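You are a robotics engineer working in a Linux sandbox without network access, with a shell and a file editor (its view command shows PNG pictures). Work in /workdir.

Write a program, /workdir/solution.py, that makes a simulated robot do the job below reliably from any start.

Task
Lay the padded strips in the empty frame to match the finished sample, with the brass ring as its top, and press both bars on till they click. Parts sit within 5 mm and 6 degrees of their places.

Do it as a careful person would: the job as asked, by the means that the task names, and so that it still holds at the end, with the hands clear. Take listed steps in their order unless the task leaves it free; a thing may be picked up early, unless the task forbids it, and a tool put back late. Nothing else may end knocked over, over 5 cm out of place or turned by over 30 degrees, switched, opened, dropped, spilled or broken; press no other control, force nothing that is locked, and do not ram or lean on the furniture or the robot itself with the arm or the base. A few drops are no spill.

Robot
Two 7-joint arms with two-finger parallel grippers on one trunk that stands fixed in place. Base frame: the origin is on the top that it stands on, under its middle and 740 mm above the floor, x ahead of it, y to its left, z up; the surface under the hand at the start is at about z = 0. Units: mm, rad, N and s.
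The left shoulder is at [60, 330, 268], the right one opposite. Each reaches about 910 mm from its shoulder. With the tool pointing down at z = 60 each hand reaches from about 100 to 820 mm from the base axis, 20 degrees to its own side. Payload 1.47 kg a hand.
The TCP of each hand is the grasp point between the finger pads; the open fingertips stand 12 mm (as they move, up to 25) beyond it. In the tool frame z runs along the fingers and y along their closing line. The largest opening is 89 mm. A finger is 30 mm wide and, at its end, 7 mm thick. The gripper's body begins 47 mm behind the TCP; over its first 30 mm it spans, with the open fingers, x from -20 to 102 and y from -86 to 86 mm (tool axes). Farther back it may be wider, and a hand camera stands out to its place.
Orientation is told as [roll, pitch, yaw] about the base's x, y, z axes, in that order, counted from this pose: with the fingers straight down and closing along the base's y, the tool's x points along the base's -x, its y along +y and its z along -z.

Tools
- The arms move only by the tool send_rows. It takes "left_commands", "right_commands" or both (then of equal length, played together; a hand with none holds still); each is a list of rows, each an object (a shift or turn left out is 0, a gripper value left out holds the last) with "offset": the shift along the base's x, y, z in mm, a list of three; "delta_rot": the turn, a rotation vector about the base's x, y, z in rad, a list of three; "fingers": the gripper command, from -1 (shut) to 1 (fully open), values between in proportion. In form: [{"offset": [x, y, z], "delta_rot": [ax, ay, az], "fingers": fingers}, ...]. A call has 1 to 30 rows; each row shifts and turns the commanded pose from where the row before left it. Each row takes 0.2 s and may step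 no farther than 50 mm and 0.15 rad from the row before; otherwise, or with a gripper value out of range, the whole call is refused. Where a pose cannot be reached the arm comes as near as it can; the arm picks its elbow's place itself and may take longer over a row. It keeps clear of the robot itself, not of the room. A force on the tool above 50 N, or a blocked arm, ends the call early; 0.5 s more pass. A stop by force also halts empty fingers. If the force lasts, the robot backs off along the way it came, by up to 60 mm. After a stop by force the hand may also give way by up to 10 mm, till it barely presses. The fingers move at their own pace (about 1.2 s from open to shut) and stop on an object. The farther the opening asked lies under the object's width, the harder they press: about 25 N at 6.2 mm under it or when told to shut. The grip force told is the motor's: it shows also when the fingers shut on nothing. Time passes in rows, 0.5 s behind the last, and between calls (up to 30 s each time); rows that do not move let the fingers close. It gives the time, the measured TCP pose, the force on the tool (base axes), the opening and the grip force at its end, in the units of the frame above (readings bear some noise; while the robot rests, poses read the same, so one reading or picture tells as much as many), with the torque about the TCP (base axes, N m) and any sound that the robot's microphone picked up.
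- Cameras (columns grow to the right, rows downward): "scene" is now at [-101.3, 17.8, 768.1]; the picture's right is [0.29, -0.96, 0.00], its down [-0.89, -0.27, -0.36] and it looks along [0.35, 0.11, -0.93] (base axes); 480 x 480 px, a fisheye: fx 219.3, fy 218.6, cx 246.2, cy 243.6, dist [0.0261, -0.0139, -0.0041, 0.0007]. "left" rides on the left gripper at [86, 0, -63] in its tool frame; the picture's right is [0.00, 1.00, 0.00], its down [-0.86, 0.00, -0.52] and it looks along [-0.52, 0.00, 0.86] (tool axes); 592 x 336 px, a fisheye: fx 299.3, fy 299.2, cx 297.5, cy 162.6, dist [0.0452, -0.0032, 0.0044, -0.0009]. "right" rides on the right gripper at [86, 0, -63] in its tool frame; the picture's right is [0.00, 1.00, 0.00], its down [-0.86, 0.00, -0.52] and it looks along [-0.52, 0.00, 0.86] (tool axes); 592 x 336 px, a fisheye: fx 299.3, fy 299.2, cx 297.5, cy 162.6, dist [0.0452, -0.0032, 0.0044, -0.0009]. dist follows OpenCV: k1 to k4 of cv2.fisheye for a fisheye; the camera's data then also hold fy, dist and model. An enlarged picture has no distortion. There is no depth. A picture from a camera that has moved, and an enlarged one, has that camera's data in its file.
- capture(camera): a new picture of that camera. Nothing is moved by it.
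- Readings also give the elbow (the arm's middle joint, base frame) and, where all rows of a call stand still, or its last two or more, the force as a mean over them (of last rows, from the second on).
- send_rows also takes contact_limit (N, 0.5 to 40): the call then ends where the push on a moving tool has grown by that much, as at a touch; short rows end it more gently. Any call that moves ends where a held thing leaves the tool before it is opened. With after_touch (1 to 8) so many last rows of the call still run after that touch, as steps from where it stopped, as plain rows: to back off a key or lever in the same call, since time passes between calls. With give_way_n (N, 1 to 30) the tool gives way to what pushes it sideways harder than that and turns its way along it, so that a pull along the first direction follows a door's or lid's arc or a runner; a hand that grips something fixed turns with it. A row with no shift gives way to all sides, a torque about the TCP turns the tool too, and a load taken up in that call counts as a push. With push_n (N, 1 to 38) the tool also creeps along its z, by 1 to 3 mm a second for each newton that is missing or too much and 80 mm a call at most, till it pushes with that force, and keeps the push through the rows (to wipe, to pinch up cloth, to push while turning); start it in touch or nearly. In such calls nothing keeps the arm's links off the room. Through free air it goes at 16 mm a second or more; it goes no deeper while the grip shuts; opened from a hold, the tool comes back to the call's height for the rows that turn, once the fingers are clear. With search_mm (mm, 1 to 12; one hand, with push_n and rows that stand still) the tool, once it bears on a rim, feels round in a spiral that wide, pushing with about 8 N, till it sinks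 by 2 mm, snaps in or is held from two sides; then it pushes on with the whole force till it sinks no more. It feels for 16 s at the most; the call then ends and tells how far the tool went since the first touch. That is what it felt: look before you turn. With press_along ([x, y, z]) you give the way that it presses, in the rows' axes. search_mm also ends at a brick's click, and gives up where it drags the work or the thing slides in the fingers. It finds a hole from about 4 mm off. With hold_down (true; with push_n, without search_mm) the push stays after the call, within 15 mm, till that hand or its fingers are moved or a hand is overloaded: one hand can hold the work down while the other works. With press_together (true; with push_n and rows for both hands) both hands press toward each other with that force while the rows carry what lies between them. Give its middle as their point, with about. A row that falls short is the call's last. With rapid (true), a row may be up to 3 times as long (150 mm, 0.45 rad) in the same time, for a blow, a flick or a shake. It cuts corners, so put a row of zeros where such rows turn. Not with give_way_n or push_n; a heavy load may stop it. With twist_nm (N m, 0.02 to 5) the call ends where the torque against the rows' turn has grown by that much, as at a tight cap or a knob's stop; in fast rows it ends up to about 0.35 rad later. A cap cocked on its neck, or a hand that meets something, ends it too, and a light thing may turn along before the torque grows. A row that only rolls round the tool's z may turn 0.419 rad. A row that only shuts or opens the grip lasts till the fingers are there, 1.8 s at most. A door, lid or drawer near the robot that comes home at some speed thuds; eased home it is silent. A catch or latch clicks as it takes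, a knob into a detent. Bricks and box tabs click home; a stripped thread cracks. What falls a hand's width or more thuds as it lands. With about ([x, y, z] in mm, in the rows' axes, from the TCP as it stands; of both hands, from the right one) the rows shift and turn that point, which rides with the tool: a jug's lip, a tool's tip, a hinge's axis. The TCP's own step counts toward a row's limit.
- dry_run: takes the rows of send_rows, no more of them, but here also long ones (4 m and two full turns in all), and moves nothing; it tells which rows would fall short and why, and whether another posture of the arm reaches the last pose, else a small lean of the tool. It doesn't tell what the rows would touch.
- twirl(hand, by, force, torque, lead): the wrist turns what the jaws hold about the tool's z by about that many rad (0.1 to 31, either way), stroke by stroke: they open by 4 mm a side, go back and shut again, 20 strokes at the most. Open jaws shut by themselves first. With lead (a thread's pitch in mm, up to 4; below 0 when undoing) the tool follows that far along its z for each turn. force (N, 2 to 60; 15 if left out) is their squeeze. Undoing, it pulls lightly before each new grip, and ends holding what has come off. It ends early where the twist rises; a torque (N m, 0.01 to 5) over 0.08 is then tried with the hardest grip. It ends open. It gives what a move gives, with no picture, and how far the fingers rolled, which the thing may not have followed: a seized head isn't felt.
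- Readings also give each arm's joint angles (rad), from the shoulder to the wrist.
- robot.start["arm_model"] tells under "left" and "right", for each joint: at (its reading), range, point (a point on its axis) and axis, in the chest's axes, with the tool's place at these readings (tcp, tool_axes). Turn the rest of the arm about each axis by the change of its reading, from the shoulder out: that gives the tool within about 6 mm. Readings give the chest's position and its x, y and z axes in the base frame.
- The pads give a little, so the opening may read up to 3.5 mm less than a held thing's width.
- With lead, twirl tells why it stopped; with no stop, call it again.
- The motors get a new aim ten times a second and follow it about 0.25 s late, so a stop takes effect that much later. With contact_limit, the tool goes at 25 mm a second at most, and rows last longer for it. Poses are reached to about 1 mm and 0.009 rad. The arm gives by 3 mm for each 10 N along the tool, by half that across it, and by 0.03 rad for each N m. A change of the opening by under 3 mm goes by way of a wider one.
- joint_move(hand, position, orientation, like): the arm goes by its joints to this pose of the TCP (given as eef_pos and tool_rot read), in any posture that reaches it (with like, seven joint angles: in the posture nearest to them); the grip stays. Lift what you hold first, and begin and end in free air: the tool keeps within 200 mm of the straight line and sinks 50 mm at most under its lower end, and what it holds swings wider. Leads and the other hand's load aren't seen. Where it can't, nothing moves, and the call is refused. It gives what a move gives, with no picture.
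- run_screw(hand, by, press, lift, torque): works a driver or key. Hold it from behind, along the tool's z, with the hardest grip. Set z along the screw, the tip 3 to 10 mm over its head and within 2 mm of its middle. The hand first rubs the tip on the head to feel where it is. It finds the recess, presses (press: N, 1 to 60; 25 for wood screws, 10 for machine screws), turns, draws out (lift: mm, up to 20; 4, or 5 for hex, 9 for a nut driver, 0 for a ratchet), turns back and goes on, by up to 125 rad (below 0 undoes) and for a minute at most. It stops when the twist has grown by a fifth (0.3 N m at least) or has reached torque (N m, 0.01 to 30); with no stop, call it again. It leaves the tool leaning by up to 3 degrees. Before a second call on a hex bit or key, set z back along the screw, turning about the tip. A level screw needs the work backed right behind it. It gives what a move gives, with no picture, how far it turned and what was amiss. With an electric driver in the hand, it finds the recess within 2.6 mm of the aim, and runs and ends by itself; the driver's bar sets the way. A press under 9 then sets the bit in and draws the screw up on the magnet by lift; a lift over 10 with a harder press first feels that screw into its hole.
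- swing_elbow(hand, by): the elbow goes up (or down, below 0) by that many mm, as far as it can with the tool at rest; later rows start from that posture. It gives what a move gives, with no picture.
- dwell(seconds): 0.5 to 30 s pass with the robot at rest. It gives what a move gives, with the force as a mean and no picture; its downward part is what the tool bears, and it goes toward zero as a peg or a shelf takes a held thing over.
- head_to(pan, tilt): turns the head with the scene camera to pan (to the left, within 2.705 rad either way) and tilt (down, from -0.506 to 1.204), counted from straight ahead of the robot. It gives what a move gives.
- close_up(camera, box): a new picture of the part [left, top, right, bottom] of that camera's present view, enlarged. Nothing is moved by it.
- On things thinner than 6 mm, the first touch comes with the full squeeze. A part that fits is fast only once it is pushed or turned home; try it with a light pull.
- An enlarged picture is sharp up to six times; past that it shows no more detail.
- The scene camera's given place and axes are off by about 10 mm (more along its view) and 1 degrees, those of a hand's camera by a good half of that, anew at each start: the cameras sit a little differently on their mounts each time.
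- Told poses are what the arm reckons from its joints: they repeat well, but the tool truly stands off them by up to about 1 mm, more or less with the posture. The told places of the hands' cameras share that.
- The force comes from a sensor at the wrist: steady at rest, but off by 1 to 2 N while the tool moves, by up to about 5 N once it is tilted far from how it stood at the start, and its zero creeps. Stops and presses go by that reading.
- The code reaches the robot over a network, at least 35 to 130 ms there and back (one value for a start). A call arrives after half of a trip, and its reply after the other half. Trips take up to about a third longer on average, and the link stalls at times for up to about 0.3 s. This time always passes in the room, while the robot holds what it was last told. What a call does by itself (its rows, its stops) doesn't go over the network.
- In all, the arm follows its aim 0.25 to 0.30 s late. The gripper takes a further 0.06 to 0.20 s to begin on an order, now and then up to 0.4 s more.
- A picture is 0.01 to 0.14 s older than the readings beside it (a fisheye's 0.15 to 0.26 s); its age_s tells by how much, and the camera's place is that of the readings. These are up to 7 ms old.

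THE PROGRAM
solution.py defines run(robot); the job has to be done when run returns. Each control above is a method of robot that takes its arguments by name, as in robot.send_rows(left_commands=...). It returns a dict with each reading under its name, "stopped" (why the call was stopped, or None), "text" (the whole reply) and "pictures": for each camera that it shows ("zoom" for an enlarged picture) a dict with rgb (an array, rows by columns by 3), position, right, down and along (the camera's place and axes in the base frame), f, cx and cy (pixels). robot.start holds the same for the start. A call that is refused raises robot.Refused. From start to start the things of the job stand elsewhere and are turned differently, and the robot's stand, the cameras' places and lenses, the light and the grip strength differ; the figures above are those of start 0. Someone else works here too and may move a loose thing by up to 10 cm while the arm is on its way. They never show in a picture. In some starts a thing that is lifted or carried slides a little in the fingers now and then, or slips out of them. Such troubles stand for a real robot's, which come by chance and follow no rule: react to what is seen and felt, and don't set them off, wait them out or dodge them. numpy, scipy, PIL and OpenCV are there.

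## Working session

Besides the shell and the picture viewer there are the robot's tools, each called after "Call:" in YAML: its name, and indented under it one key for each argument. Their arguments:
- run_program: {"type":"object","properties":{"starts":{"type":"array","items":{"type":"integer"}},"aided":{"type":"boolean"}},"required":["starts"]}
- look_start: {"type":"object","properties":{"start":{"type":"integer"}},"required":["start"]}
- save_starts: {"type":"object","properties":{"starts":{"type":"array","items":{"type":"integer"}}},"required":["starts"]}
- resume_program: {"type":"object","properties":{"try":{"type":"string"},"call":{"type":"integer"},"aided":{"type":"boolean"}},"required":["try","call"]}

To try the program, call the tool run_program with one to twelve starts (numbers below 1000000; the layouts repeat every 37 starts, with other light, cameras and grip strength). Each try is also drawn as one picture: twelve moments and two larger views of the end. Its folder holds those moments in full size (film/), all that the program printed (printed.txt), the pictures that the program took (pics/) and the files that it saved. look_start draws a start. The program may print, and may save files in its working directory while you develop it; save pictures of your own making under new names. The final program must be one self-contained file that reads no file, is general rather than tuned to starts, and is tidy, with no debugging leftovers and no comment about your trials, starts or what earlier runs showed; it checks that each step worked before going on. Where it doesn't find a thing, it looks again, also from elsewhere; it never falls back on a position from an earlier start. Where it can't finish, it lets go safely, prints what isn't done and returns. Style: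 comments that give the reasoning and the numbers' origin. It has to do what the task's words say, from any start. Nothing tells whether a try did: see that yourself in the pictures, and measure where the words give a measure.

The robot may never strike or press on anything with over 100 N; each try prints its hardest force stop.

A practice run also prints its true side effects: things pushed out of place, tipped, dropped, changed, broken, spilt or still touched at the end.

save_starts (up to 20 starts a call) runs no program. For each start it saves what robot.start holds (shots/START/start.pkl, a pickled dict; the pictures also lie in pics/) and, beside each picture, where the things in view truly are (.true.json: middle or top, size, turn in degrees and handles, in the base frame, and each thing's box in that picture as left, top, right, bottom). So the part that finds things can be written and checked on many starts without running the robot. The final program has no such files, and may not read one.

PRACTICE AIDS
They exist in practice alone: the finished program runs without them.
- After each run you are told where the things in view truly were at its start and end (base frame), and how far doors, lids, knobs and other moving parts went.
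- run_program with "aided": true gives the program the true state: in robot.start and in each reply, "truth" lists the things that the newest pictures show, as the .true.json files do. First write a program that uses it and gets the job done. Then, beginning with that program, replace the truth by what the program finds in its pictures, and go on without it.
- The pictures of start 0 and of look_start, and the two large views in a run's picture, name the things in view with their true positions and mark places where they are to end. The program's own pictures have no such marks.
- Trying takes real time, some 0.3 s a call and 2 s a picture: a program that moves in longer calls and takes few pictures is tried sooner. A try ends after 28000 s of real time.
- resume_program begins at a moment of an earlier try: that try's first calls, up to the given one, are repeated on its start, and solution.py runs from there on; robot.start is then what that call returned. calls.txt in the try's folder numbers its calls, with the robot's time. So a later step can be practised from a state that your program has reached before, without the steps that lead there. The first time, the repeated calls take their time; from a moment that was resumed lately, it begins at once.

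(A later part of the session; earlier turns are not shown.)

Call:
run_program:
  starts: [68,82,61,73]

```text
start 68: the program crashed; ended at 975 s after 695 calls; force stops 0; side effects: patch bar1 is still touched; picture: runs/035_start68/film.png
truly, at the start (base frame, mm): patchwork frame middle [366.0, 230.0, 11.0], turned -90.0 degrees; long padded strip middle [245.0, 552.0, 17.0], turned -90.0 degrees; short padded strip middle [73.0, 570.0, 9.0], turned 149.0 degrees; short padded strip middle [293.0, 582.0, 17.0], turned -90.0 degrees; short padded strip middle [578.0, 448.0, 9.0], turned 48.0 degrees; long padded strip middle [341.0, 562.0, 17.0], turned -90.0 degrees; short padded strip middle [122.0, 438.0, 9.0], turned -62.0 degrees; short padded strip middle [333.0, 689.0, 10.0], turned 179.0 degrees; long padded strip middle [350.0, 404.0, 17.0], turned 95.0 degrees; short padded strip middle [437.0, 552.0, 17.0], turned -90.0 degrees; padded square middle [433.0, 389.0, 17.0], turned 20.0 degrees; short padded strip middle [158.0, 148.0, 9.0], turned -91.0 degrees; long padded strip middle [154.0, -166.0, 9.0], turned -31.0 degrees; long padded strip middle [379.0, 34.0, 17.0], turned 29.0 degrees; short padded strip middle [537.0, -167.0, 17.0], turned -104.0 degrees; long padded strip middle [393.0, -94.0, 17.0], turned 97.0 degrees
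truly, at the end (base frame, mm): patchwork frame middle [366.0, 230.0, 11.0], turned -90.0 degrees; long padded strip middle [437.0, 230.0, 15.0], turned -90.0 degrees; short padded strip middle [350.0, 163.0, 15.0], turned -180.0 degrees; short padded strip middle [340.0, 275.0, 15.0], turned 0.0 degrees; long padded strip middle [264.0, 219.0, 15.0], turned 90.0 degrees; short padded strip middle [341.0, 296.0, 15.0], turned -180.0 degrees; long padded strip middle [305.0, 220.0, 15.0], turned 90.0 degrees; short padded strip middle [350.0, 144.0, 15.0], turned -180.0 degrees; short padded strip middle [340.0, 316.0, 15.0], turned 180.0 degrees; long padded strip middle [325.0, 219.0, 15.0], turned 91.0 degrees; long padded strip middle [416.0, 229.0, 15.0], turned 90.0 degrees; long padded strip middle [284.0, 220.0, 15.0], turned 90.0 degrees; long padded strip middle [396.0, 229.0, 15.0], turned 90.0 degrees; long padded strip middle [376.0, 229.0, 15.0], turned -90.0 degrees; clamp bar middle [345.0, 223.0, 33.0], turned -92.0 degrees; clamp bar middle [592.0, 19.0, 15.0], turned -15.0 degrees
.000 -0.007 3.134> sure=0.92
 932 #666 frame <351.8 229.7 0.0|0.000 0.000 -1.562>
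 938 #670 DROP a bar hover
 938 #670 TROUBLE a bar slipped out of the fingers
 939 #671 look left z=115.00 slant=0.50 side=0.00 across=0.50
 942 #674 locate a bar ('<334.2 230.4 13.0|0.000 0.000 1.602>', '225.00', '0.40', np.int64(1)) ('<330.0 229.8 13.0|0.000 0.000 1.536>', '164.07', '0.85', np.int64(1)) ('<344.6 219.8 33.0|0.000 0.000 1.533>', '164.07', '0.90', np.int64(1))
 942 #674 look left z=250.00 slant=0.50 side=0.00 across=0.50
 945 #677 locate a bar ('<335.0 222.4 13.0|0.000 0.000 1.548>', '225.00', '0.52', np.int64(1)) ('<334.3 224.0 13.0|0.000 0.000 1.536>', '164.52', '0.89', np.int64(1)) ('<346.4 229.2 33.0|0.000 0.000 1.538>', '164.52', '0.88', np.int64(1)) ('<591.8 15.6 13.0|0.000 0.000 2.884>', '225.00', '0.93', np.int64(-1))
 953 #681    section <591.7 19.5 16.8|0.105 -0.061 2.869> roll=0.10 ways=[0.9 -1.1 -0.9 -1.4] best=1.13
 953 #681 fit a bar <593.1 19.0 16.4|0.104 -0.060 2.869> q=0.90 L=225.00 o=0.72 e=[1 1] truth=None
 953 #681 look right z=115.00 slant=0.50 side=0.00 across=0.50
 958 #684 refused <259.8 -123.6 1099.7|-0.709 -0.777 -1.454> <354.8 -90.2 360.0|0.000 -0.000 2.324> q=[7.4 -1 0.5 6 0.3 5 5.7] to=[6.8 -3.3 0 19.9 -0 14.8 15]
 964 #688    section <591.7 18.3 17.5|0.209 -0.071 2.870> roll=0.21 ways=[0.9 -0.9 -0.5 -1.6] best=1.44
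 964 #688 fit a bar <592.5 18.5 16.9|0.210 -0.068 2.868> q=0.88 L=225.00 o=0.72 e=[1 1] truth=None
 975 #695 grip right <631.5 13.2 39.3|0.213 0.227 2.934> want=[631.2 13.1 38.8] width=26.90 direct=False skew=False
Traceback (most recent call last):
  File "solution.py", line 2549, in run
    job.work()
    ~~~~~~~~^^
  File "solution.py", line 2390, in work
    self.attempt(self.step)
    ~~~~~~~~~~~~^^^^^^^^^^^
  File "solution.py", line 2379, in attempt
    next_action()
    ~~~~~~~~~~~^^
  File "solution.py", line 2346, in step
    self.take(self.left_over()[0])
    ~~~~~~~~~^^^^^^^^^^^^^^^^^^^^^
  File "solution.py", line 1888, in take
    widths = [w for w in map(part.width, part.rolls) if abs(gripped + 0.2 - w) < (0.5, 2)[w == STEM]]
                                                                                 ~~~~~~~~^^^^^^^^^^^
TypeError: tuple indices must be integers or slices, not numpy.bool

start 82: the program crashed; ended at 227 s after 165 calls; force stops 0; side effects: patch strip10 is still touched; picture: runs/035_start82/film.png
truly, at the start (base frame, mm): patchwork frame middle [367.0, 137.0, 11.0], turned -89.0 degrees; long padded strip middle [241.0, 458.0, 17.0], turned -87.0 degrees; short padded strip middle [281.0, 267.0, 10.0], turned -9.0 degrees; short padded strip middle [288.0, 490.0, 17.0], turned -87.0 degrees; short padded strip middle [295.0, 356.0, 17.0], turned -87.0 degrees; long padded strip middle [433.0, 447.0, 17.0], turned -83.0 degrees; short padded strip middle [96.0, 463.0, 9.0], turned 70.0 degrees; short padded strip middle [442.0, 576.0, 17.0], turned 7.0 degrees; long padded strip middle [176.0, 87.0, 9.0], turned -124.0 degrees; short padded strip middle [382.0, 415.0, 17.0], turned 96.0 degrees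; padded square middle [153.0, 329.0, 9.0], turned -52.0 degrees; short padded strip middle [216.0, -81.0, 16.0], turned -98.0 degrees; long padded strip middle [481.0, 5.0, 10.0], turned 178.0 degrees; long padded strip middle [347.0, -230.0, 17.0], turned 146.0 degrees; short padded strip middle [404.0, -334.0, 10.0], turned -160.0 degrees; long padded strip middle [89.0, 3.0, 9.0], turned 103.0 degrees
truly, at the end (base frame, mm): patchwork frame middle [367.0, 137.0, 11.0], turned -89.0 degrees; long padded strip middle [241.0, 458.0, 17.0], turned -87.0 degrees; short padded strip middle [281.0, 267.0, 10.0], turned -9.0 degrees; short padded strip middle [288.0, 490.0, 17.0], turned -87.0 degrees; short padded strip middle [295.0, 356.0, 17.0], turned -87.0 degrees; long padded strip middle [265.0, 126.0, 15.0], turned -89.0 degrees; short padded strip middle [442.0, 576.0, 17.0], turned 7.0 degrees; long padded strip middle [176.0, 87.0, 9.0], turned -124.0 degrees; short padded strip middle [352.0, 51.0, 15.0], turned 1.0 degrees; padded square middle [153.0, 329.0, 9.0], turned -52.0 degrees; short padded strip middle [216.0, -81.0, 16.0], turned -98.0 degrees; long padded strip middle [481.0, 5.0, 10.0], turned 178.0 degrees; long padded strip middle [347.0, -230.0, 17.0], turned 146.0 degrees; short padded strip middle [404.0, -334.0, 10.0], turned -160.0 degrees; long padded strip middle [90.0, 3.0, 9.0], turned 103.0 degrees; long padded strip middle [291.0, -386.0, 9.0], turned 48.0 degrees
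ds=0.04 o=0.83
 159 #124 fit the white piece of 152 mm <362.3 59.6 15.0|0.000 -0.001 0.009> q=0.82 L=152.67 o=0.93 e=[1 -1] truth=None
 159 #124 look left z=115.00 slant=0.50 side=0.00 across=0.50
 167 #127    way <362.2 59.5 15.0|-0.000 -0.001 0.008> belief=1.00 odds=1.00 o=0.94
 167 #127    way <361.6 60.3 16.0|1.571 0.000 0.009> belief=0.75 odds=0.15 o=0.36
 167 #127    way <361.6 58.9 16.0|-1.571 0.000 0.008> belief=0.75 odds=0.09 o=0.36
 167 #127    way <362.3 59.5 15.0|0.000 0.002 -3.133> belief=0.75 odds=0.01 o=0.84
 167 #127 fit the white piece of 152 mm <362.2 59.5 15.0|-0.000 -0.001 0.008> q=0.83 L=152.11 o=0.94 e=[1 -1] truth=None
 172 #129 push <361.9 80.6 42.9|0.000 0.000 -3.127> out=8.46
 182 #137 push <457.1 44.0 42.9|0.000 0.000 -3.127> out=9.55
 197 #148 press 3.00 high=0.00 force=[0.3 -0.1 0.7]
 199 #149 saved 1 real=254.77
 199 #149 look right z=115.00 slant=0.50 side=0.45 across=0.50
 208 #155 locate the pink piece of 132 mm ('<90.3 3.2 13.0|0.000 0.000 1.813>', '132.00', '0.90', np.int64(-1)) ('<90.3 2.7 13.0|0.000 0.000 1.811>', '132.00', '0.94', np.int64(-1))
 221 #162    way <90.6 2.1 12.9|-0.111 0.039 1.798> belief=1.00 odds=1.00 o=0.81
 221 #162    way <90.4 -1.2 16.4|1.436 0.077 1.798> belief=0.50 odds=0.10 o=0.65
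 221 #162    way <91.3 -1.2 16.7|-1.541 0.085 1.801> belief=0.50 odds=1.00 o=0.60
 221 #162 fit the pink piece of 132 mm <90.6 2.1 12.9|-0.111 0.039 1.798> q=0.90 L=127.63 o=0.81 e=[1 1] truth=None
 227 #165 grip left <101.0 -55.5 42.4|-0.119 -0.256 1.833> want=[100.7 -55.4 42.5] width=18.00 direct=False skew=False
Traceback (most recent call last):
  File "solution.py", line 2549, in run
    job.work()
    ~~~~~~~~^^
  File "solution.py", line 2390, in work
    self.attempt(self.step)
    ~~~~~~~~~~~~^^^^^^^^^^^
  File "solution.py", line 2379, in attempt
    next_action()
    ~~~~~~~~~~~^^
  File "solution.py", line 2346, in step
    self.take(self.left_over()[0])
    ~~~~~~~~~^^^^^^^^^^^^^^^^^^^^^
  File "solution.py", line 1888, in take
    widths = [w for w in map(part.width, part.rolls) if abs(gripped + 0.2 - w) < (0.5, 2)[w == STEM]]
                                                                                 ~~~~~~~~^^^^^^^^^^^
TypeError: tuple indices must be integers or slices, not numpy.bool

start 61: the program ran to its end; ended at 1225 s after 831 calls; force stops 0; side effects: none; picture: runs/035_start61/film.png
truly, at the start (base frame, mm): patchwork frame middle [378.0, 124.0, 11.0], turned -88.0 degrees; long padded strip middle [245.0, 452.0, 17.0], turned -90.0 degrees; short padded strip middle [71.0, 225.0, 9.0], turned 133.0 degrees; short padded strip middle [113.0, 461.0, 9.0], turned 86.0 degrees; short padded strip middle [293.0, 319.0, 17.0], turned 107.0 degrees; long padded strip middle [341.0, 462.0, 17.0], turned -90.0 degrees; short padded strip middle [387.0, 308.0, 17.0], turned 78.0 degrees; short padded strip middle [389.0, 482.0, 17.0], turned -90.0 degrees; long padded strip middle [152.0, 160.0, 9.0], turned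 49.0 degrees; short padded strip middle [574.0, 409.0, 9.0], turned 85.0 degrees; padded square middle [440.0, 503.0, 17.0], turned -92.0 degrees; short padded strip middle [199.0, -42.0, 9.0], turned 98.0 degrees; long padded strip middle [148.0, -92.0, 9.0], turned -88.0 degrees; long padded strip middle [293.0, -108.0, 17.0], turned -90.0 degrees; short padded strip middle [206.0, -274.0, 14.0], turned 3.0 degrees; long padded strip middle [341.0, -88.0, 17.0], turned -90.0 degrees
truly, at the end (base frame, mm): patchwork frame middle [378.0, 123.0, 11.0], turned -88.0 degrees; long padded strip middle [448.0, 126.0, 15.0], turned -88.0 degrees; short padded strip middle [362.0, 95.0, 15.0], turned -178.0 degrees; short padded strip middle [364.0, 56.0, 15.0], turned 2.0 degrees; short padded strip middle [350.0, 168.0, 15.0], turned -178.0 degrees; long padded strip middle [276.0, 109.0, 15.0], turned -88.0 degrees; short padded strip middle [350.0, 148.0, 15.0], turned 2.0 degrees; short padded strip middle [349.0, 188.0, 15.0], turned -178.0 degrees; long padded strip middle [316.0, 110.0, 15.0], turned -88.0 degrees; short padded strip middle [365.0, 36.0, 15.0], turned 2.0 degrees; padded square middle [361.0, 122.0, 15.0], turned -178.0 degrees; short padded strip middle [349.0, 208.0, 15.0], turned -178.0 degrees; long padded strip middle [336.0, 111.0, 15.0], turned -88.0 degrees; long padded strip middle [428.0, 125.0, 15.0], turned -88.0 degrees; short padded strip middle [364.0, 76.0, 15.0], turned 2.0 degrees; long padded strip middle [296.0, 109.0, 15.0], turned -88.0 degrees

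start 73: the program ran to its end; ended at 1214 s after 849 calls; force stops 0; side effects: none; picture: runs/035_start73/film.png
truly, at the start (base frame, mm): patchwork frame middle [366.0, 230.0, 11.0], turned -90.0 degrees; long padded strip middle [245.0, 552.0, 17.0], turned -90.0 degrees; short padded strip middle [171.0, 284.0, 9.0], turned -89.0 degrees; short padded strip middle [294.0, 676.0, 16.0], turned -79.0 degrees; short padded strip middle [191.0, 425.0, 9.0], turned -92.0 degrees; long padded strip middle [341.0, 562.0, 17.0], turned -90.0 degrees; short padded strip middle [490.0, 404.0, 17.0], turned 140.0 degrees; short padded strip middle [94.0, 564.0, 9.0], turned 105.0 degrees; long padded strip middle [357.0, 444.0, 17.0], turned -168.0 degrees; short padded strip middle [413.0, 583.0, 17.0], turned -101.0 degrees; padded square middle [598.0, 392.0, 9.0], turned -94.0 degrees; short padded strip middle [405.0, -139.0, 17.0], turned 76.0 degrees; long padded strip middle [139.0, -223.0, 9.0], turned -35.0 degrees; long padded strip middle [293.0, -8.0, 17.0], turned -90.0 degrees; short padded strip middle [97.0, 52.0, 9.0], turned -120.0 degrees; long padded strip middle [170.0, 148.0, 9.0], turned -78.0 degrees
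truly, at the end (base frame, mm): patchwork frame middle [384.0, 255.0, 11.0], turned -90.0 degrees; long padded strip middle [245.0, 552.0, 17.0], turned -90.0 degrees; short padded strip middle [374.0, 198.0, 33.0], turned 0.0 degrees; short padded strip middle [371.0, 188.0, 15.0], turned -180.0 degrees; short padded strip middle [191.0, 425.0, 9.0], turned -92.0 degrees; long padded strip middle [282.0, 244.0, 15.0], turned -90.0 degrees; short padded strip middle [490.0, 404.0, 17.0], turned 140.0 degrees; short padded strip middle [94.0, 564.0, 9.0], turned 105.0 degrees; long padded strip middle [322.0, 244.0, 15.0], turned 90.0 degrees; short padded strip middle [369.0, 168.0, 15.0], turned -180.0 degrees; padded square middle [598.0, 392.0, 9.0], turned -94.0 degrees; short padded strip middle [405.0, -139.0, 17.0], turned 76.0 degrees; long padded strip middle [343.0, 243.0, 15.0], turned 90.0 degrees; long padded strip middle [293.0, -8.0, 17.0], turned -90.0 degrees; short padded strip middle [369.0, 208.0, 15.0], turned 0.0 degrees; long padded strip middle [302.0, 244.0, 15.0], turned -90.0 degrees
```

```bash
cd /workdir; cat lg.sh c.sh; for s in 61 73 68; do echo == $s; grep -E "TROUBLE|DROP|PLAN|END|push|shove|set down" runs/035_start$s/printed.txt | cut -c1-170; done
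```

```text
#!/bin/sh
for r in "$@"; do echo "== $r"
grep -v "^$" runs/$r/printed.txt | grep -v " look \|    way \|locate\|peek\| fit \| grip \|in hand\| frame <\| lay <\| end <\|saved\|level <\|inspect <\|press 3.00 high=-\?[01]\.\|stopped in row\|calibrated\| down <\|heard: snap\|on pegs .0 0 0. high=[1-4]\|press 10.00 high=-\?[01]\." | sed 's/ piece of / /; s/ force=.*//; s/the //g' | cut -c1-${W:-150} | awk '{k=$0; sub(/^ *[0-9]+ #[0-9]+ /,"",k); if (k!=p) print; p=k}' | head -${N:-40}; done
#!/bin/sh
grep -v "^$" runs/$1/printed.txt | grep -v "peek" | awk -v a=$2 -v b=$3 '{n=substr($2,2)+0; if (n>=a && n<=b) print}' | sed 's/ piece of / /; s/the //g' | cut -c1-${4:-190}
== 61
   0 #0 PLAN {10: 'hover', 11: 'low', 1: 'low', 17: 'hover'}
 159 #114 DROP the white piece of 152 mm low
 159 #114 TROUBLE the white piece of 152 mm slipped out of the fingers
 181 #128 push <373.8 64.9 42.8|0.000 0.000 -3.094> out=6.75
 192 #136 push <470.0 33.1 42.8|0.000 0.000 -3.094> out=8.36
 275 #192 set down [590 390 5.1] <585.7 400.4 35.5|0.000 -0.450 -1.178> way=0
 472 #322 set down [590 330 4.7] <590.0 346.6 33.5|-0.000 -0.600 -1.571> way=0
 632 #433 DROP the green piece of 72 mm hover
 632 #433 TROUBLE the green piece of 72 mm slipped out of the fingers
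 705 #485 DROP the orange piece of 92 mm low
 705 #485 TROUBLE the orange piece of 92 mm slipped out of the fingers
 719 #495 push <357.7 195.4 42.6|0.000 0.000 -3.106> out=6.47
 727 #500 push <423.3 170.6 42.6|0.000 0.000 -3.106> out=8.27
 916 #630 TROUBLE the teal piece of 192 mm met something 5.4 mm too high
 926 #637 TROUBLE the teal piece of 192 mm met something 5.4 mm too high
 930 #639 set down [350 -150 3.9] <385.1 -114.9 37.7|-0.000 -0.001 -2.361> way=0
1019 #698 DROP a bar hover
1019 #698 TROUBLE a bar slipped out of the fingers
1027 #705 TROUBLE a bar isn't where it seemed to be
1066 #729 TROUBLE a bar slipped out of the fingers
1177 #804 TROUBLE a bar doesn't lie flat in its place: its top is off by 5.7 mm
1220 #828 TROUBLE no click was heard from a bar
1225 #831 END real=1469.75
== 73
   0 #0 PLAN {9: 'hover', 16: 'low', 0: 'low', 17: 'hover'}
 101 #74 set down [380 -30 1.2] <373.0 -46.9 37.4|0.000 0.000 1.178> way=0
 150 #105 DROP the white piece of 172 mm low
 150 #105 TROUBLE the white piece of 172 mm slipped out of the fingers
 164 #115 push <273.5 353.8 43.0|0.000 0.000 1.581> out=4.77
 304 #208 TROUBLE the left arm was stopped: stopped (left hand): the held thing left the tool; the commanded pose is now the measured one
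 312 #215 TROUBLE the pink piece of 112 mm isn't where it seemed to be
 351 #238 TROUBLE the pink piece of 112 mm slipped out of the fingers
 383 #256 set down [380 540 3.1] <379.7 554.6 31.0|0.650 0.000 3.142> way=1.00
 491 #330 set down [380 0 4.3] <382.7 6.6 36.3|0.000 -0.300 -1.963> way=0
 548 #374 TROUBLE the cream piece of 72 mm can't be laid as it is held, or the frame isn't where it was
 549 #375 set down [410 30 2.4] <409.8 30.3 39.7|-0.002 -0.004 2.356> way=0
 603 #418 TROUBLE the cream piece of 72 mm can't be laid as it is held, or the frame isn't where it was
 604 #419 set down [380 30 2.4] <379.9 30.5 38.2|0.002 0.007 2.351> way=0
 660 #464 TROUBLE the cream piece of 72 mm can't be laid as it is held, or the frame isn't where it was
 662 #465 set down [620 -120 2.7] <619.6 -119.5 39.0|-0.001 -0.004 2.745> way=0
 753 #530 set down [260 -270 4.7] <260.0 -263.2 33.1|0.000 -0.300 -1.571> way=0
 813 #568 set down [350 480 3.9] <361.2 491.2 32.6|0.000 -0.600 -2.356> way=0
 857 #598 TROUBLE the yellow piece of 32 mm met something 14.1 mm too high
 870 #608 TROUBLE the yellow piece of 32 mm met something 17.4 mm too high
 873 #610 set down [380 480 3.5] <380.9 480.7 37.7|-0.001 0.002 -2.745> way=0
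 893 #623 TROUBLE the views of the yellow piece of 32 mm don't agree
 935 #658 TROUBLE the yellow piece of 32 mm can't be laid as it is held, or the frame isn't where it was
 936 #659 set down [380 0 3.1] <381.0 0.4 38.2|-0.001 0.001 -3.138> way=0
 984 #697 TROUBLE the yellow piece of 32 mm can't be laid as it is held, or the frame isn't where it was
 986 #698 set down [410 480 3.5] <411.4 481.3 39.0|-0.000 -0.003 -2.748> way=0
1033 #735 TROUBLE the left arm fell short: stopped in row 8 (left hand): the held thing left the tool; the commanded pose is now the measured one
1049 #746 TROUBLE what was taken for the yellow piece of 32 mm is 49 mm long
1078 #764 TROUBLE the views of the yellow piece of 32 mm don't agree
1094 #774 TROUBLE the views of the yellow piece of 32 mm don't agree
1104 #780 TROUBLE the yellow piece of 32 mm isn't where it seemed to be
1125 #793 TROUBLE the views of the yellow piece of 32 mm don't agree
1148 #806 TROUBLE the views of the yellow piece of 32 mm don't agree
1161 #816 TROUBLE what was taken for the yellow piece of 32 mm is 77 mm long
1182 #829 TROUBLE the yellow piece of 32 mm isn't where it seemed to be
1208 #847 TROUBLE the yellow piece of 32 mm isn't where it seemed to be
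1214 #849 END the yellow piece of 32 mm the red piece of 32 mm the green piece of 52 mm the green piece of 72 mm the orange piece of 92 mm the orange piece of 112 mm the 
== 68
   0 #0 PLAN {13: 'hover', 14: 'low', 1: 'low', 17: 'hover'}
  95 #73 set down [470 -60 2] <476.8 -76.5 37.9|0.000 0.000 1.963> way=0
 185 #133 DROP the white piece of 152 mm low
 185 #133 TROUBLE the white piece of 152 mm slipped out of the fingers
 210 #147 push <362.0 173.0 42.8|0.000 0.000 -3.135> out=7.44
 220 #155 push <456.9 136.6 42.8|0.000 0.000 -3.135> out=9.44
 438 #315 set down [350 450 4.7] <350.0 457.1 36.1|0.000 -0.300 -1.571> way=0
 522 #375 set down [350 450 4.3] <355.2 462.4 33.2|-0.000 -0.600 -1.963> way=0
 697 #495 set down [320 510 4.7] <335.6 509.9 32.4|-0.650 0.000 -1.571> way=-1.00
 734 #519 DROP the blue piece of 132 mm hover
 734 #519 TROUBLE the blue piece of 132 mm slipped out of the fingers
 793 #564 DROP the blue piece of 152 mm low
 793 #564 TROUBLE the blue piece of 152 mm slipped out of the fingers
 807 #574 push <441.4 233.1 42.8|0.000 0.000 1.582> out=3.76
 938 #670 DROP a bar hover
 938 #670 TROUBLE a bar slipped out of the fingers
```

View /workdir/runs/035_start73/film.png

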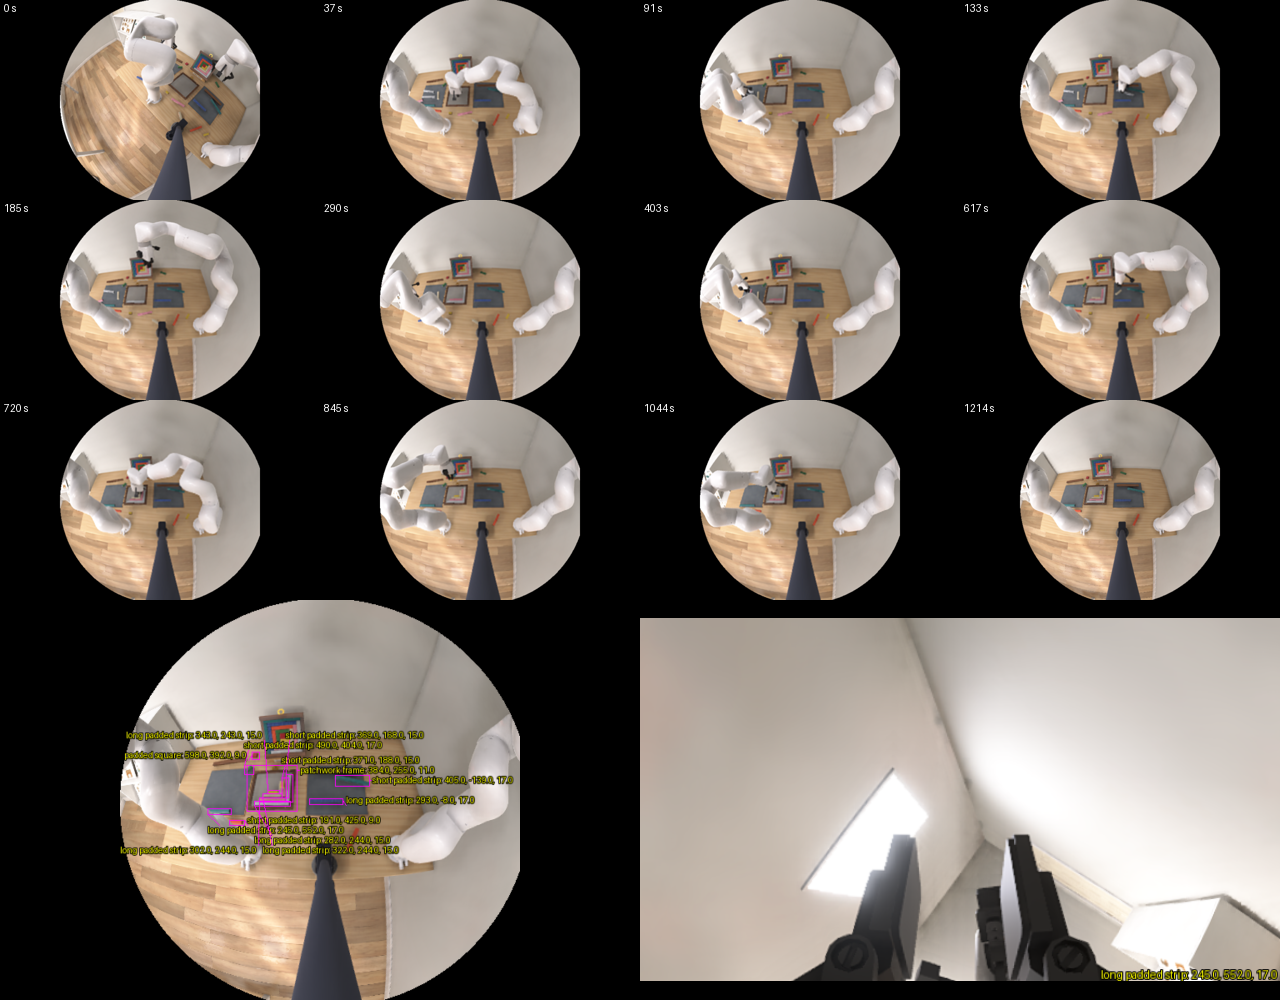

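```bash
cd /workdir; ./c.sh 035_start73 290 700 170 | grep -v "    way \| look "
```

```text
 435 #292 locate cream 92 mm ('<356.8 441.1 13.0|0.000 0.000 0.192>', '96.37', '0.36', np.int64(1)) ('<357.1 441.0 13.0|0.000 0.000 0.210>', '96.01', '0.92', np.int64(1))
 441 #296 fit cream 92 mm <356.6 444.4 17.0|-0.000 0.000 0.209> q=0.90 L=92.54 o=0.89 e=[1 1] truth=None
 447 #299 grip left <356.4 444.5 45.5|0.004 -0.002 -2.934> want=[356.6 444.4 44.9] width=19.60 direct=True skew=False
 454 #306 in hand <0.2 0.0 28.5|0.000 0.000 3.142> <-0.8 0.5 28.4|-0.000 0.005 3.138> sure=0.90
 454 #306 frame <368.8 256.4 0.0|0.000 0.000 -1.570>
 454 #306 lay <323.4 245.7 43.4|0.000 0.005 1.569> rise=6.12 tight=False aside=3.50
 461 #311 end <322.8 245.6 49.3|-0.003 0.004 1.565> want=[323 245.3 49.5] force=[0.7 0.4 0.5] turn=[-0.001 0.003 0.004]
 468 #315 press 3.00 high=0.30 force=[0.3 0.8 1]
 469 #316 saved 4 real=571.92
 472 #319 locate cream 72 mm ('<97.5 53.1 13.0|0.000 0.000 1.042>', '70.88', '0.84', np.int64(1)) ('<97.5 53.1 13.0|0.000 0.000 1.042>', '71.14', '0.86', np.int64(1))
 484 #326 fit cream 72 mm <97.9 52.5 9.0|-0.001 0.001 1.060> q=0.87 L=71.24 o=0.72 e=[1 1] truth=None
 490 #329 grip right <102.0 58.5 36.3|-0.002 -0.302 -2.080> want=[101.6 59 36.6] width=19.60 direct=False skew=False
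 491 #330 set down [380 0 4.3] <382.7 6.6 36.3|0.000 -0.300 -1.963> way=0
 500 #333 down <382.8 6.6 44.5|-0.002 -0.300 -1.967> want=[382.7 6.6 36.3] force=[-0.5 -0.1 0.5]
 506 #338 locate cream 72 mm ('<375.2 1.6 9.0|0.000 0.000 1.186>', '76.92', '0.86', np.int64(1)) ('<377.3 0.8 13.0|0.000 0.000 1.186>', '74.89', '0.85', np.int64(1))
 513 #343 fit cream 72 mm <379.8 0.0 17.0|0.000 -0.000 1.184> q=0.85 L=72.38 o=0.92 e=[1 1] truth=None
 519 #346 grip right <380.0 0.0 46.2|0.000 0.000 1.187> want=[379.8 0 45.7] width=19.60 direct=True skew=False
 528 #353 in hand <0.1 0.0 29.2|0.000 0.000 -0.000> <0.1 0.0 28.9|-0.000 -0.002 0.000> sure=0.94
 536 #362 in hand <0.1 0.0 28.9|-0.000 -0.002 0.000> <0.6 -0.2 30.3|-0.001 0.003 -0.001> sure=0.83
 545 #371 in hand <0.6 -0.2 30.3|-0.001 0.003 -0.001> <0.4 0.1 30.7|-0.002 0.004 -0.001> sure=0.89
 548 #374 TROUBLE cream 72 mm can't be laid as it is held, or frame isn't where it was
 549 #375 set down [410 30 2.4] <409.8 30.3 39.7|-0.002 -0.004 2.356> way=0
 556 #378 down <410.2 30.3 49.1|-0.001 -0.002 2.358> want=[409.8 30.3 39.7] force=[-0.5 0 0.7]
 563 #383 locate cream 72 mm ('<406.6 26.1 9.0|0.000 0.000 2.361>', '76.66', '0.89', np.int64(1)) ('<408.1 27.6 13.0|0.000 0.000 2.362>', '74.63', '0.89', np.int64(1))
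 569 #387 fit cream 72 mm <410.0 29.6 17.0|0.000 -0.000 2.366> q=0.87 L=71.92 o=0.91 e=[1 1] truth=None
 575 #390 grip right <410.1 30.0 46.4|0.002 -0.003 2.367> want=[410.1 29.6 45.7] width=19.60 direct=True skew=False
 582 #397 in hand <0.3 0.0 29.4|0.000 0.000 0.000> <-0.2 0.0 29.1|0.001 -0.004 -0.005> sure=0.90
 591 #406 in hand <-0.2 0.0 29.1|0.001 -0.004 -0.005> <0.1 0.3 29.2|0.001 -0.006 -0.005> sure=0.91
 600 #415 in hand <0.1 0.3 29.2|0.001 -0.006 -0.005> <0.2 0.2 29.2|0.002 -0.007 -0.005> sure=0.90
 603 #418 TROUBLE cream 72 mm can't be laid as it is held, or frame isn't where it was
 604 #419 set down [380 30 2.4] <379.9 30.5 38.2|0.002 0.007 2.351> way=0
 611 #422 down <379.7 30.8 46.7|0.000 0.009 2.353> want=[379.9 30.5 38.2] force=[-0.7 0.1 0.5]
 618 #427 locate cream 72 mm ('<382.4 35.2 9.0|0.000 0.000 2.355>', '75.69', '0.89', np.int64(1)) ('<381.8 33.2 13.0|0.000 0.000 2.356>', '74.99', '0.88', np.int64(1))
 623 #431 fit cream 72 mm <380.3 30.7 17.0|-0.000 -0.000 2.353> q=0.86 L=72.60 o=0.89 e=[1 1] truth=None
 630 #436 grip right <380.6 30.6 45.8|-0.004 -0.005 2.360> want=[380.3 30.7 45.7] width=19.60 direct=True skew=False
 638 #443 in hand <-0.1 0.0 28.8|0.000 0.000 -0.000> <0.1 0.1 28.8|0.000 -0.003 -0.005> sure=0.92
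 647 #452 in hand <0.1 0.1 28.8|0.000 -0.003 -0.005> <-0.3 0.4 28.7|0.001 -0.005 -0.008> sure=0.92
 656 #461 in hand <-0.3 0.4 28.7|0.001 -0.005 -0.008> <0.7 0.3 30.0|-0.001 0.004 -0.004> sure=0.85
 660 #464 TROUBLE cream 72 mm can't be laid as it is held, or frame isn't where it was
 662 #465 set down [620 -120 2.7] <619.6 -119.5 39.0|-0.001 -0.004 2.745> way=0
 669 #468 down <619.9 -119.4 41.3|-0.003 -0.002 2.745> want=[619.6 -119.5 39] force=[-0.6 -0.2 1]
 677 #474 locate cream 72 mm ('<620.0 -120.7 9.0|0.000 0.000 2.748>', '72.03', '0.87', np.int64(1)) ('<620.8 -118.8 13.0|0.000 0.000 2.747>', '70.20', '0.86', np.int64(1)
 682 #478 fit cream 72 mm <620.4 -120.1 9.0|0.000 0.000 2.750> q=0.87 L=71.67 o=0.83 e=[1 1] truth=None
 691 #484 grip right <620.0 -119.2 37.7|0.005 0.003 -0.396> want=[620.4 -120.1 37.7] width=19.60 direct=True skew=False
 699 #491 in hand <-0.8 -0.0 28.7|0.000 0.000 3.142> <-1.4 0.9 28.9|-0.000 0.008 3.134> sure=0.47
 703 #494 in hand <-0.8 -0.0 28.7|0.000 0.000 3.142> <-1.4 0.3 28.4|0.000 0.008 3.139> sure=0.88
 712 #503 in hand <-1.4 0.3 28.4|0.000 0.008 3.139> <-1.5 0.8 28.7|-0.000 0.014 3.134> sure=0.46
 715 #506 in hand <-1.4 0.3 28.4|0.000 0.008 3.139> <-1.1 0.6 28.5|0.000 0.011 3.139> sure=0.88
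 715 #506 frame <369.2 257.0 0.0|0.000 0.000 -1.558>
 715 #506 lay <369.1 210.4 43.5|-0.000 0.011 0.009> rise=6.93 tight=False aside=3.50
 721 #510 end <368.4 210.1 50.3|0.000 0.009 0.007> want=[368.7 210 50.4] force=[-0.5 -0.1 0.1] turn=[-0 0.002 0.002]
 728 #514 press 3.00 high=-0.20 force=[-0.7 -0.3 0.8]
 729 #515 saved 5 real=922.37
 738 #521 locate yellow 52 mm ('<140.9 -223.7 13.0|0.000 0.000 2.534>', '49.76', '0.94', np.int64(1)) ('<140.9 -223.7 13.0|0.000 0.000 2.535>', '49.70', '0.94', np.int64(
 745 #526 fit yellow 52 mm <140.9 -222.7 9.0|0.000 -0.000 2.532> q=0.94 L=50.90 o=0.84 e=[1 1] truth=None
 752 #529 grip left <144.5 -216.9 33.1|0.000 -0.300 -2.178> want=[144.6 -217.4 33.3] width=51.50 direct=False skew=False
 753 #530 set down [260 -270 4.7] <260.0 -263.2 33.1|0.000 -0.300 -1.571> way=0
 761 #533 down <260.4 -263.5 32.7|0.002 -0.304 -1.571> want=[260 -263.2 33.1] force=[1.4 0.8 1.6]
 766 #538 locate yellow 52 mm ('<261.0 -271.5 9.0|0.000 0.000 3.137>', '52.28', '0.95', np.int64(1)) ('<260.9 -269.6 13.0|0.000 0.000 3.139>', '50.74', '0.94', np.int64(1
 772 #542 fit yellow 52 mm <260.5 -271.0 9.0|0.000 0.000 -3.134> q=0.95 L=51.59 o=0.80 e=[1 1] truth=None
 778 #545 grip left <260.3 -270.9 37.6|0.000 -0.002 -3.131> want=[260.5 -271 36.9] width=19.60 direct=True skew=False
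 784 #549 in hand <0.3 0.0 28.6|0.000 0.000 -0.000> <-1.6 0.1 29.5|0.000 0.004 -0.001> sure=0.98
 784 #549 frame <369.2 252.7 0.0|0.000 0.000 -1.567>
 784 #549 lay <343.1 244.3 44.5|0.000 -0.004 -1.567> rise=5.01 tight=False aside=3.50
 789 #552 end <342.9 243.9 49.7|0.000 -0.005 -1.571> want=[342.7 243.9 49.5] force=[0.8 0.3 0.9] turn=[0.001 -0 0.004]
 796 #556 press 3.00 high=0.30 force=[0.6 0.2 1.6]
 797 #557 saved 6 real=997.54
 799 #560 locate yellow 32 mm ('<171.4 284.2 13.0|0.000 0.000 1.613>', '30.82', '0.93', np.int64(1)) ('<171.5 284.2 13.0|0.000 0.000 1.608>', '30.92', '0.94', np.int64(1)
 805 #564 fit yellow 32 mm <170.9 283.5 9.0|0.000 -0.001 1.585> q=0.90 L=31.69 o=0.69 e=[1 1] truth=None
 811 #567 grip left <171.8 267.7 32.6|0.003 -0.600 1.587> want=[171.1 267.7 32.7] width=19.60 direct=False skew=False
 813 #568 set down [350 480 3.9] <361.2 491.2 32.6|0.000 -0.600 -2.356> way=0
 821 #571 down <361.3 491.4 39.8|0.000 -0.599 -2.359> want=[361.2 491.2 32.6] force=[1.7 -0.6 1.5]
 827 #576 locate yellow 32 mm ('<344.7 481.6 9.0|0.000 0.000 -2.375>', '32.97', '0.96', np.int64(1)) ('<346.4 480.8 13.0|0.000 0.000 0.766>', '32.18', '0.95', np.int64(1)
 832 #580 fit yellow 32 mm <349.0 479.2 17.0|0.000 0.000 0.753> q=0.94 L=31.14 o=0.83 e=[1 1] truth=None
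 838 #583 grip left <349.3 479.3 45.4|0.002 0.000 -2.393> want=[349 479.2 44.9] width=19.60 direct=True skew=False
 843 #587 in hand <-0.3 -0.0 28.4|0.000 0.000 3.142> <-0.7 0.3 28.9|0.000 -0.000 -3.140> sure=0.95
 849 #593 in hand <-0.7 0.3 28.9|0.000 -0.000 -3.140> <-5.7 -0.6 21.9|0.000 0.073 -3.140> sure=0.56
 853 #596 in hand <-0.7 0.3 28.9|0.000 -0.000 -3.140> <-0.9 0.4 28.8|0.001 0.001 -3.139> sure=0.98
 853 #596 frame <369.0 256.1 0.0|0.000 0.000 1.579>
 853 #596 lay <369.6 282.5 43.8|-0.001 0.001 -3.131> rise=5.69 tight=False aside=3.50
 857 #598 lower <365.7 279.1 57.9|-0.004 0.000 -3.130> met=14.13 force=[0.8 -0.1 1]
 857 #598 TROUBLE yellow 32 mm met something 14.1 mm too high
 863 #603 in hand <-0.9 0.4 28.8|0.001 0.001 -3.139> <-5.2 -0.2 21.8|0.001 0.085 -3.140> sure=0.59
 866 #606 in hand <-0.9 0.4 28.8|0.001 0.001 -3.139> <-1.1 0.3 28.7|0.001 0.002 -3.138> sure=0.98
 866 #606 frame <369.1 256.6 0.0|0.000 0.000 1.578>
 866 #606 lay <370.0 282.9 43.7|-0.001 0.002 -3.131> rise=5.81 tight=False aside=9
 870 #608 lower <361.1 274.5 61.1|-0.004 0.002 -3.131> met=17.43 force=[0.2 0.4 2.5]
 870 #608 TROUBLE yellow 32 mm met something 17.4 mm too high
 873 #610 set down [380 480 3.5] <380.9 480.7 37.7|-0.001 0.002 -2.745> way=0
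 882 #614 down <381.3 481.3 45.3|0.000 0.002 -2.745> want=[380.9 480.7 37.7] force=[0.4 -0.8 2.6]
 888 #619 locate yellow 32 mm ('<382.5 504.2 9.0|-2.003 1.571 0.000>', '141.85', '0.77', np.int64(1)) ('<342.4 241.9 13.0|0.000 0.000 1.563>', '43.98', '0.72', np.int64(-
 893 #623 fit yellow 32 mm <343.4 261.8 31.4|0.112 0.280 -1.539> q=0.52 L=73.38 o=0.73 e=[-1 1] truth=None
 893 #623 TROUBLE views of yellow 32 mm don't agree
 898 #626 locate yellow 32 mm ('<341.4 259.8 36.7|0.000 0.000 -1.582>', '94.77', '0.24', np.int64(1)) ('<340.2 242.8 13.0|0.000 0.000 1.571>', '54.57', '0.86', np.int64(1
 903 #630 fit yellow 32 mm <381.4 481.2 17.0|-0.000 0.000 0.382> q=0.94 L=34.85 o=0.91 e=[1 1] truth=None
 909 #633 grip left <381.2 481.4 45.5|0.002 0.000 -2.761> want=[381.4 481.2 44.9] width=19.60 direct=True skew=False
 913 #637 in hand <0.1 0.0 28.5|0.000 0.000 -3.142> <-6.2 -0.4 22.8|0.000 0.067 -3.141> sure=0.60
 916 #640 in hand <0.1 0.0 28.5|0.000 0.000 -3.142> <-0.9 0.5 28.9|0.000 -0.000 -3.141> sure=0.98
 923 #646 in hand <-0.9 0.5 28.9|0.000 -0.000 -3.141> <-0.9 0.7 29.2|0.001 0.000 -3.138> sure=0.93
 928 #652 in hand <-0.9 0.7 29.2|0.001 0.000 -3.138> <-5.9 -0.1 22.2|0.001 0.095 -3.137> sure=0.59
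 932 #655 in hand <-0.9 0.7 29.2|0.001 0.000 -3.138> <-1.1 0.4 29.2|0.001 0.001 -3.138> sure=0.98
 935 #658 TROUBLE yellow 32 mm can't be laid as it is held, or frame isn't where it was
 936 #659 set down [380 0 3.1] <381.0 0.4 38.2|-0.001 0.001 -3.138> way=0
 944 #662 down <381.3 -0.0 45.2|0.002 0.002 -3.136> want=[381 0.4 38.2] force=[0.7 -0.4 1.6]
 950 #667 locate yellow 32 mm ('<390.1 18.8 9.0|-1.619 1.571 0.000>', '132.02', '0.76', np.int64(1)) ('<381.0 -3.0 13.0|0.000 0.000 -3.133>', '34.94', '0.95', np.int64(1)
 956 #671 fit yellow 32 mm <381.6 -0.4 17.0|0.000 -0.000 -3.140> q=0.94 L=32.96 o=0.85 e=[1 1] truth=None
 963 #675 grip left <381.9 -0.3 45.5|0.005 -0.002 3.140> want=[381.6 -0.4 44.9] width=19.60 direct=True skew=False
 967 #679 in hand <-0.3 -0.0 28.5|0.000 0.000 -0.000> <-1.5 0.6 29.5|0.000 0.003 -0.000> sure=0.94
 972 #685 in hand <-1.5 0.6 29.5|0.000 0.003 -0.000> <-7.1 -0.3 23.5|-0.000 -0.069 0.001> sure=0.59
 976 #688 in hand <-1.5 0.6 29.5|0.000 0.003 -0.000> <-1.5 0.4 29.5|-0.000 0.002 -0.000> sure=0.97
 981 #694 in hand <-1.5 0.4 29.5|-0.000 0.002 -0.000> <-1.7 0.6 30.0|-0.000 0.003 0.001> sure=0.96
 984 #697 TROUBLE yellow 32 mm can't be laid as it is held, or frame isn't where it was
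 986 #698 set down [410 480 3.5] <411.4 481.3 39.0|-0.000 -0.003 -2.748> way=0
```

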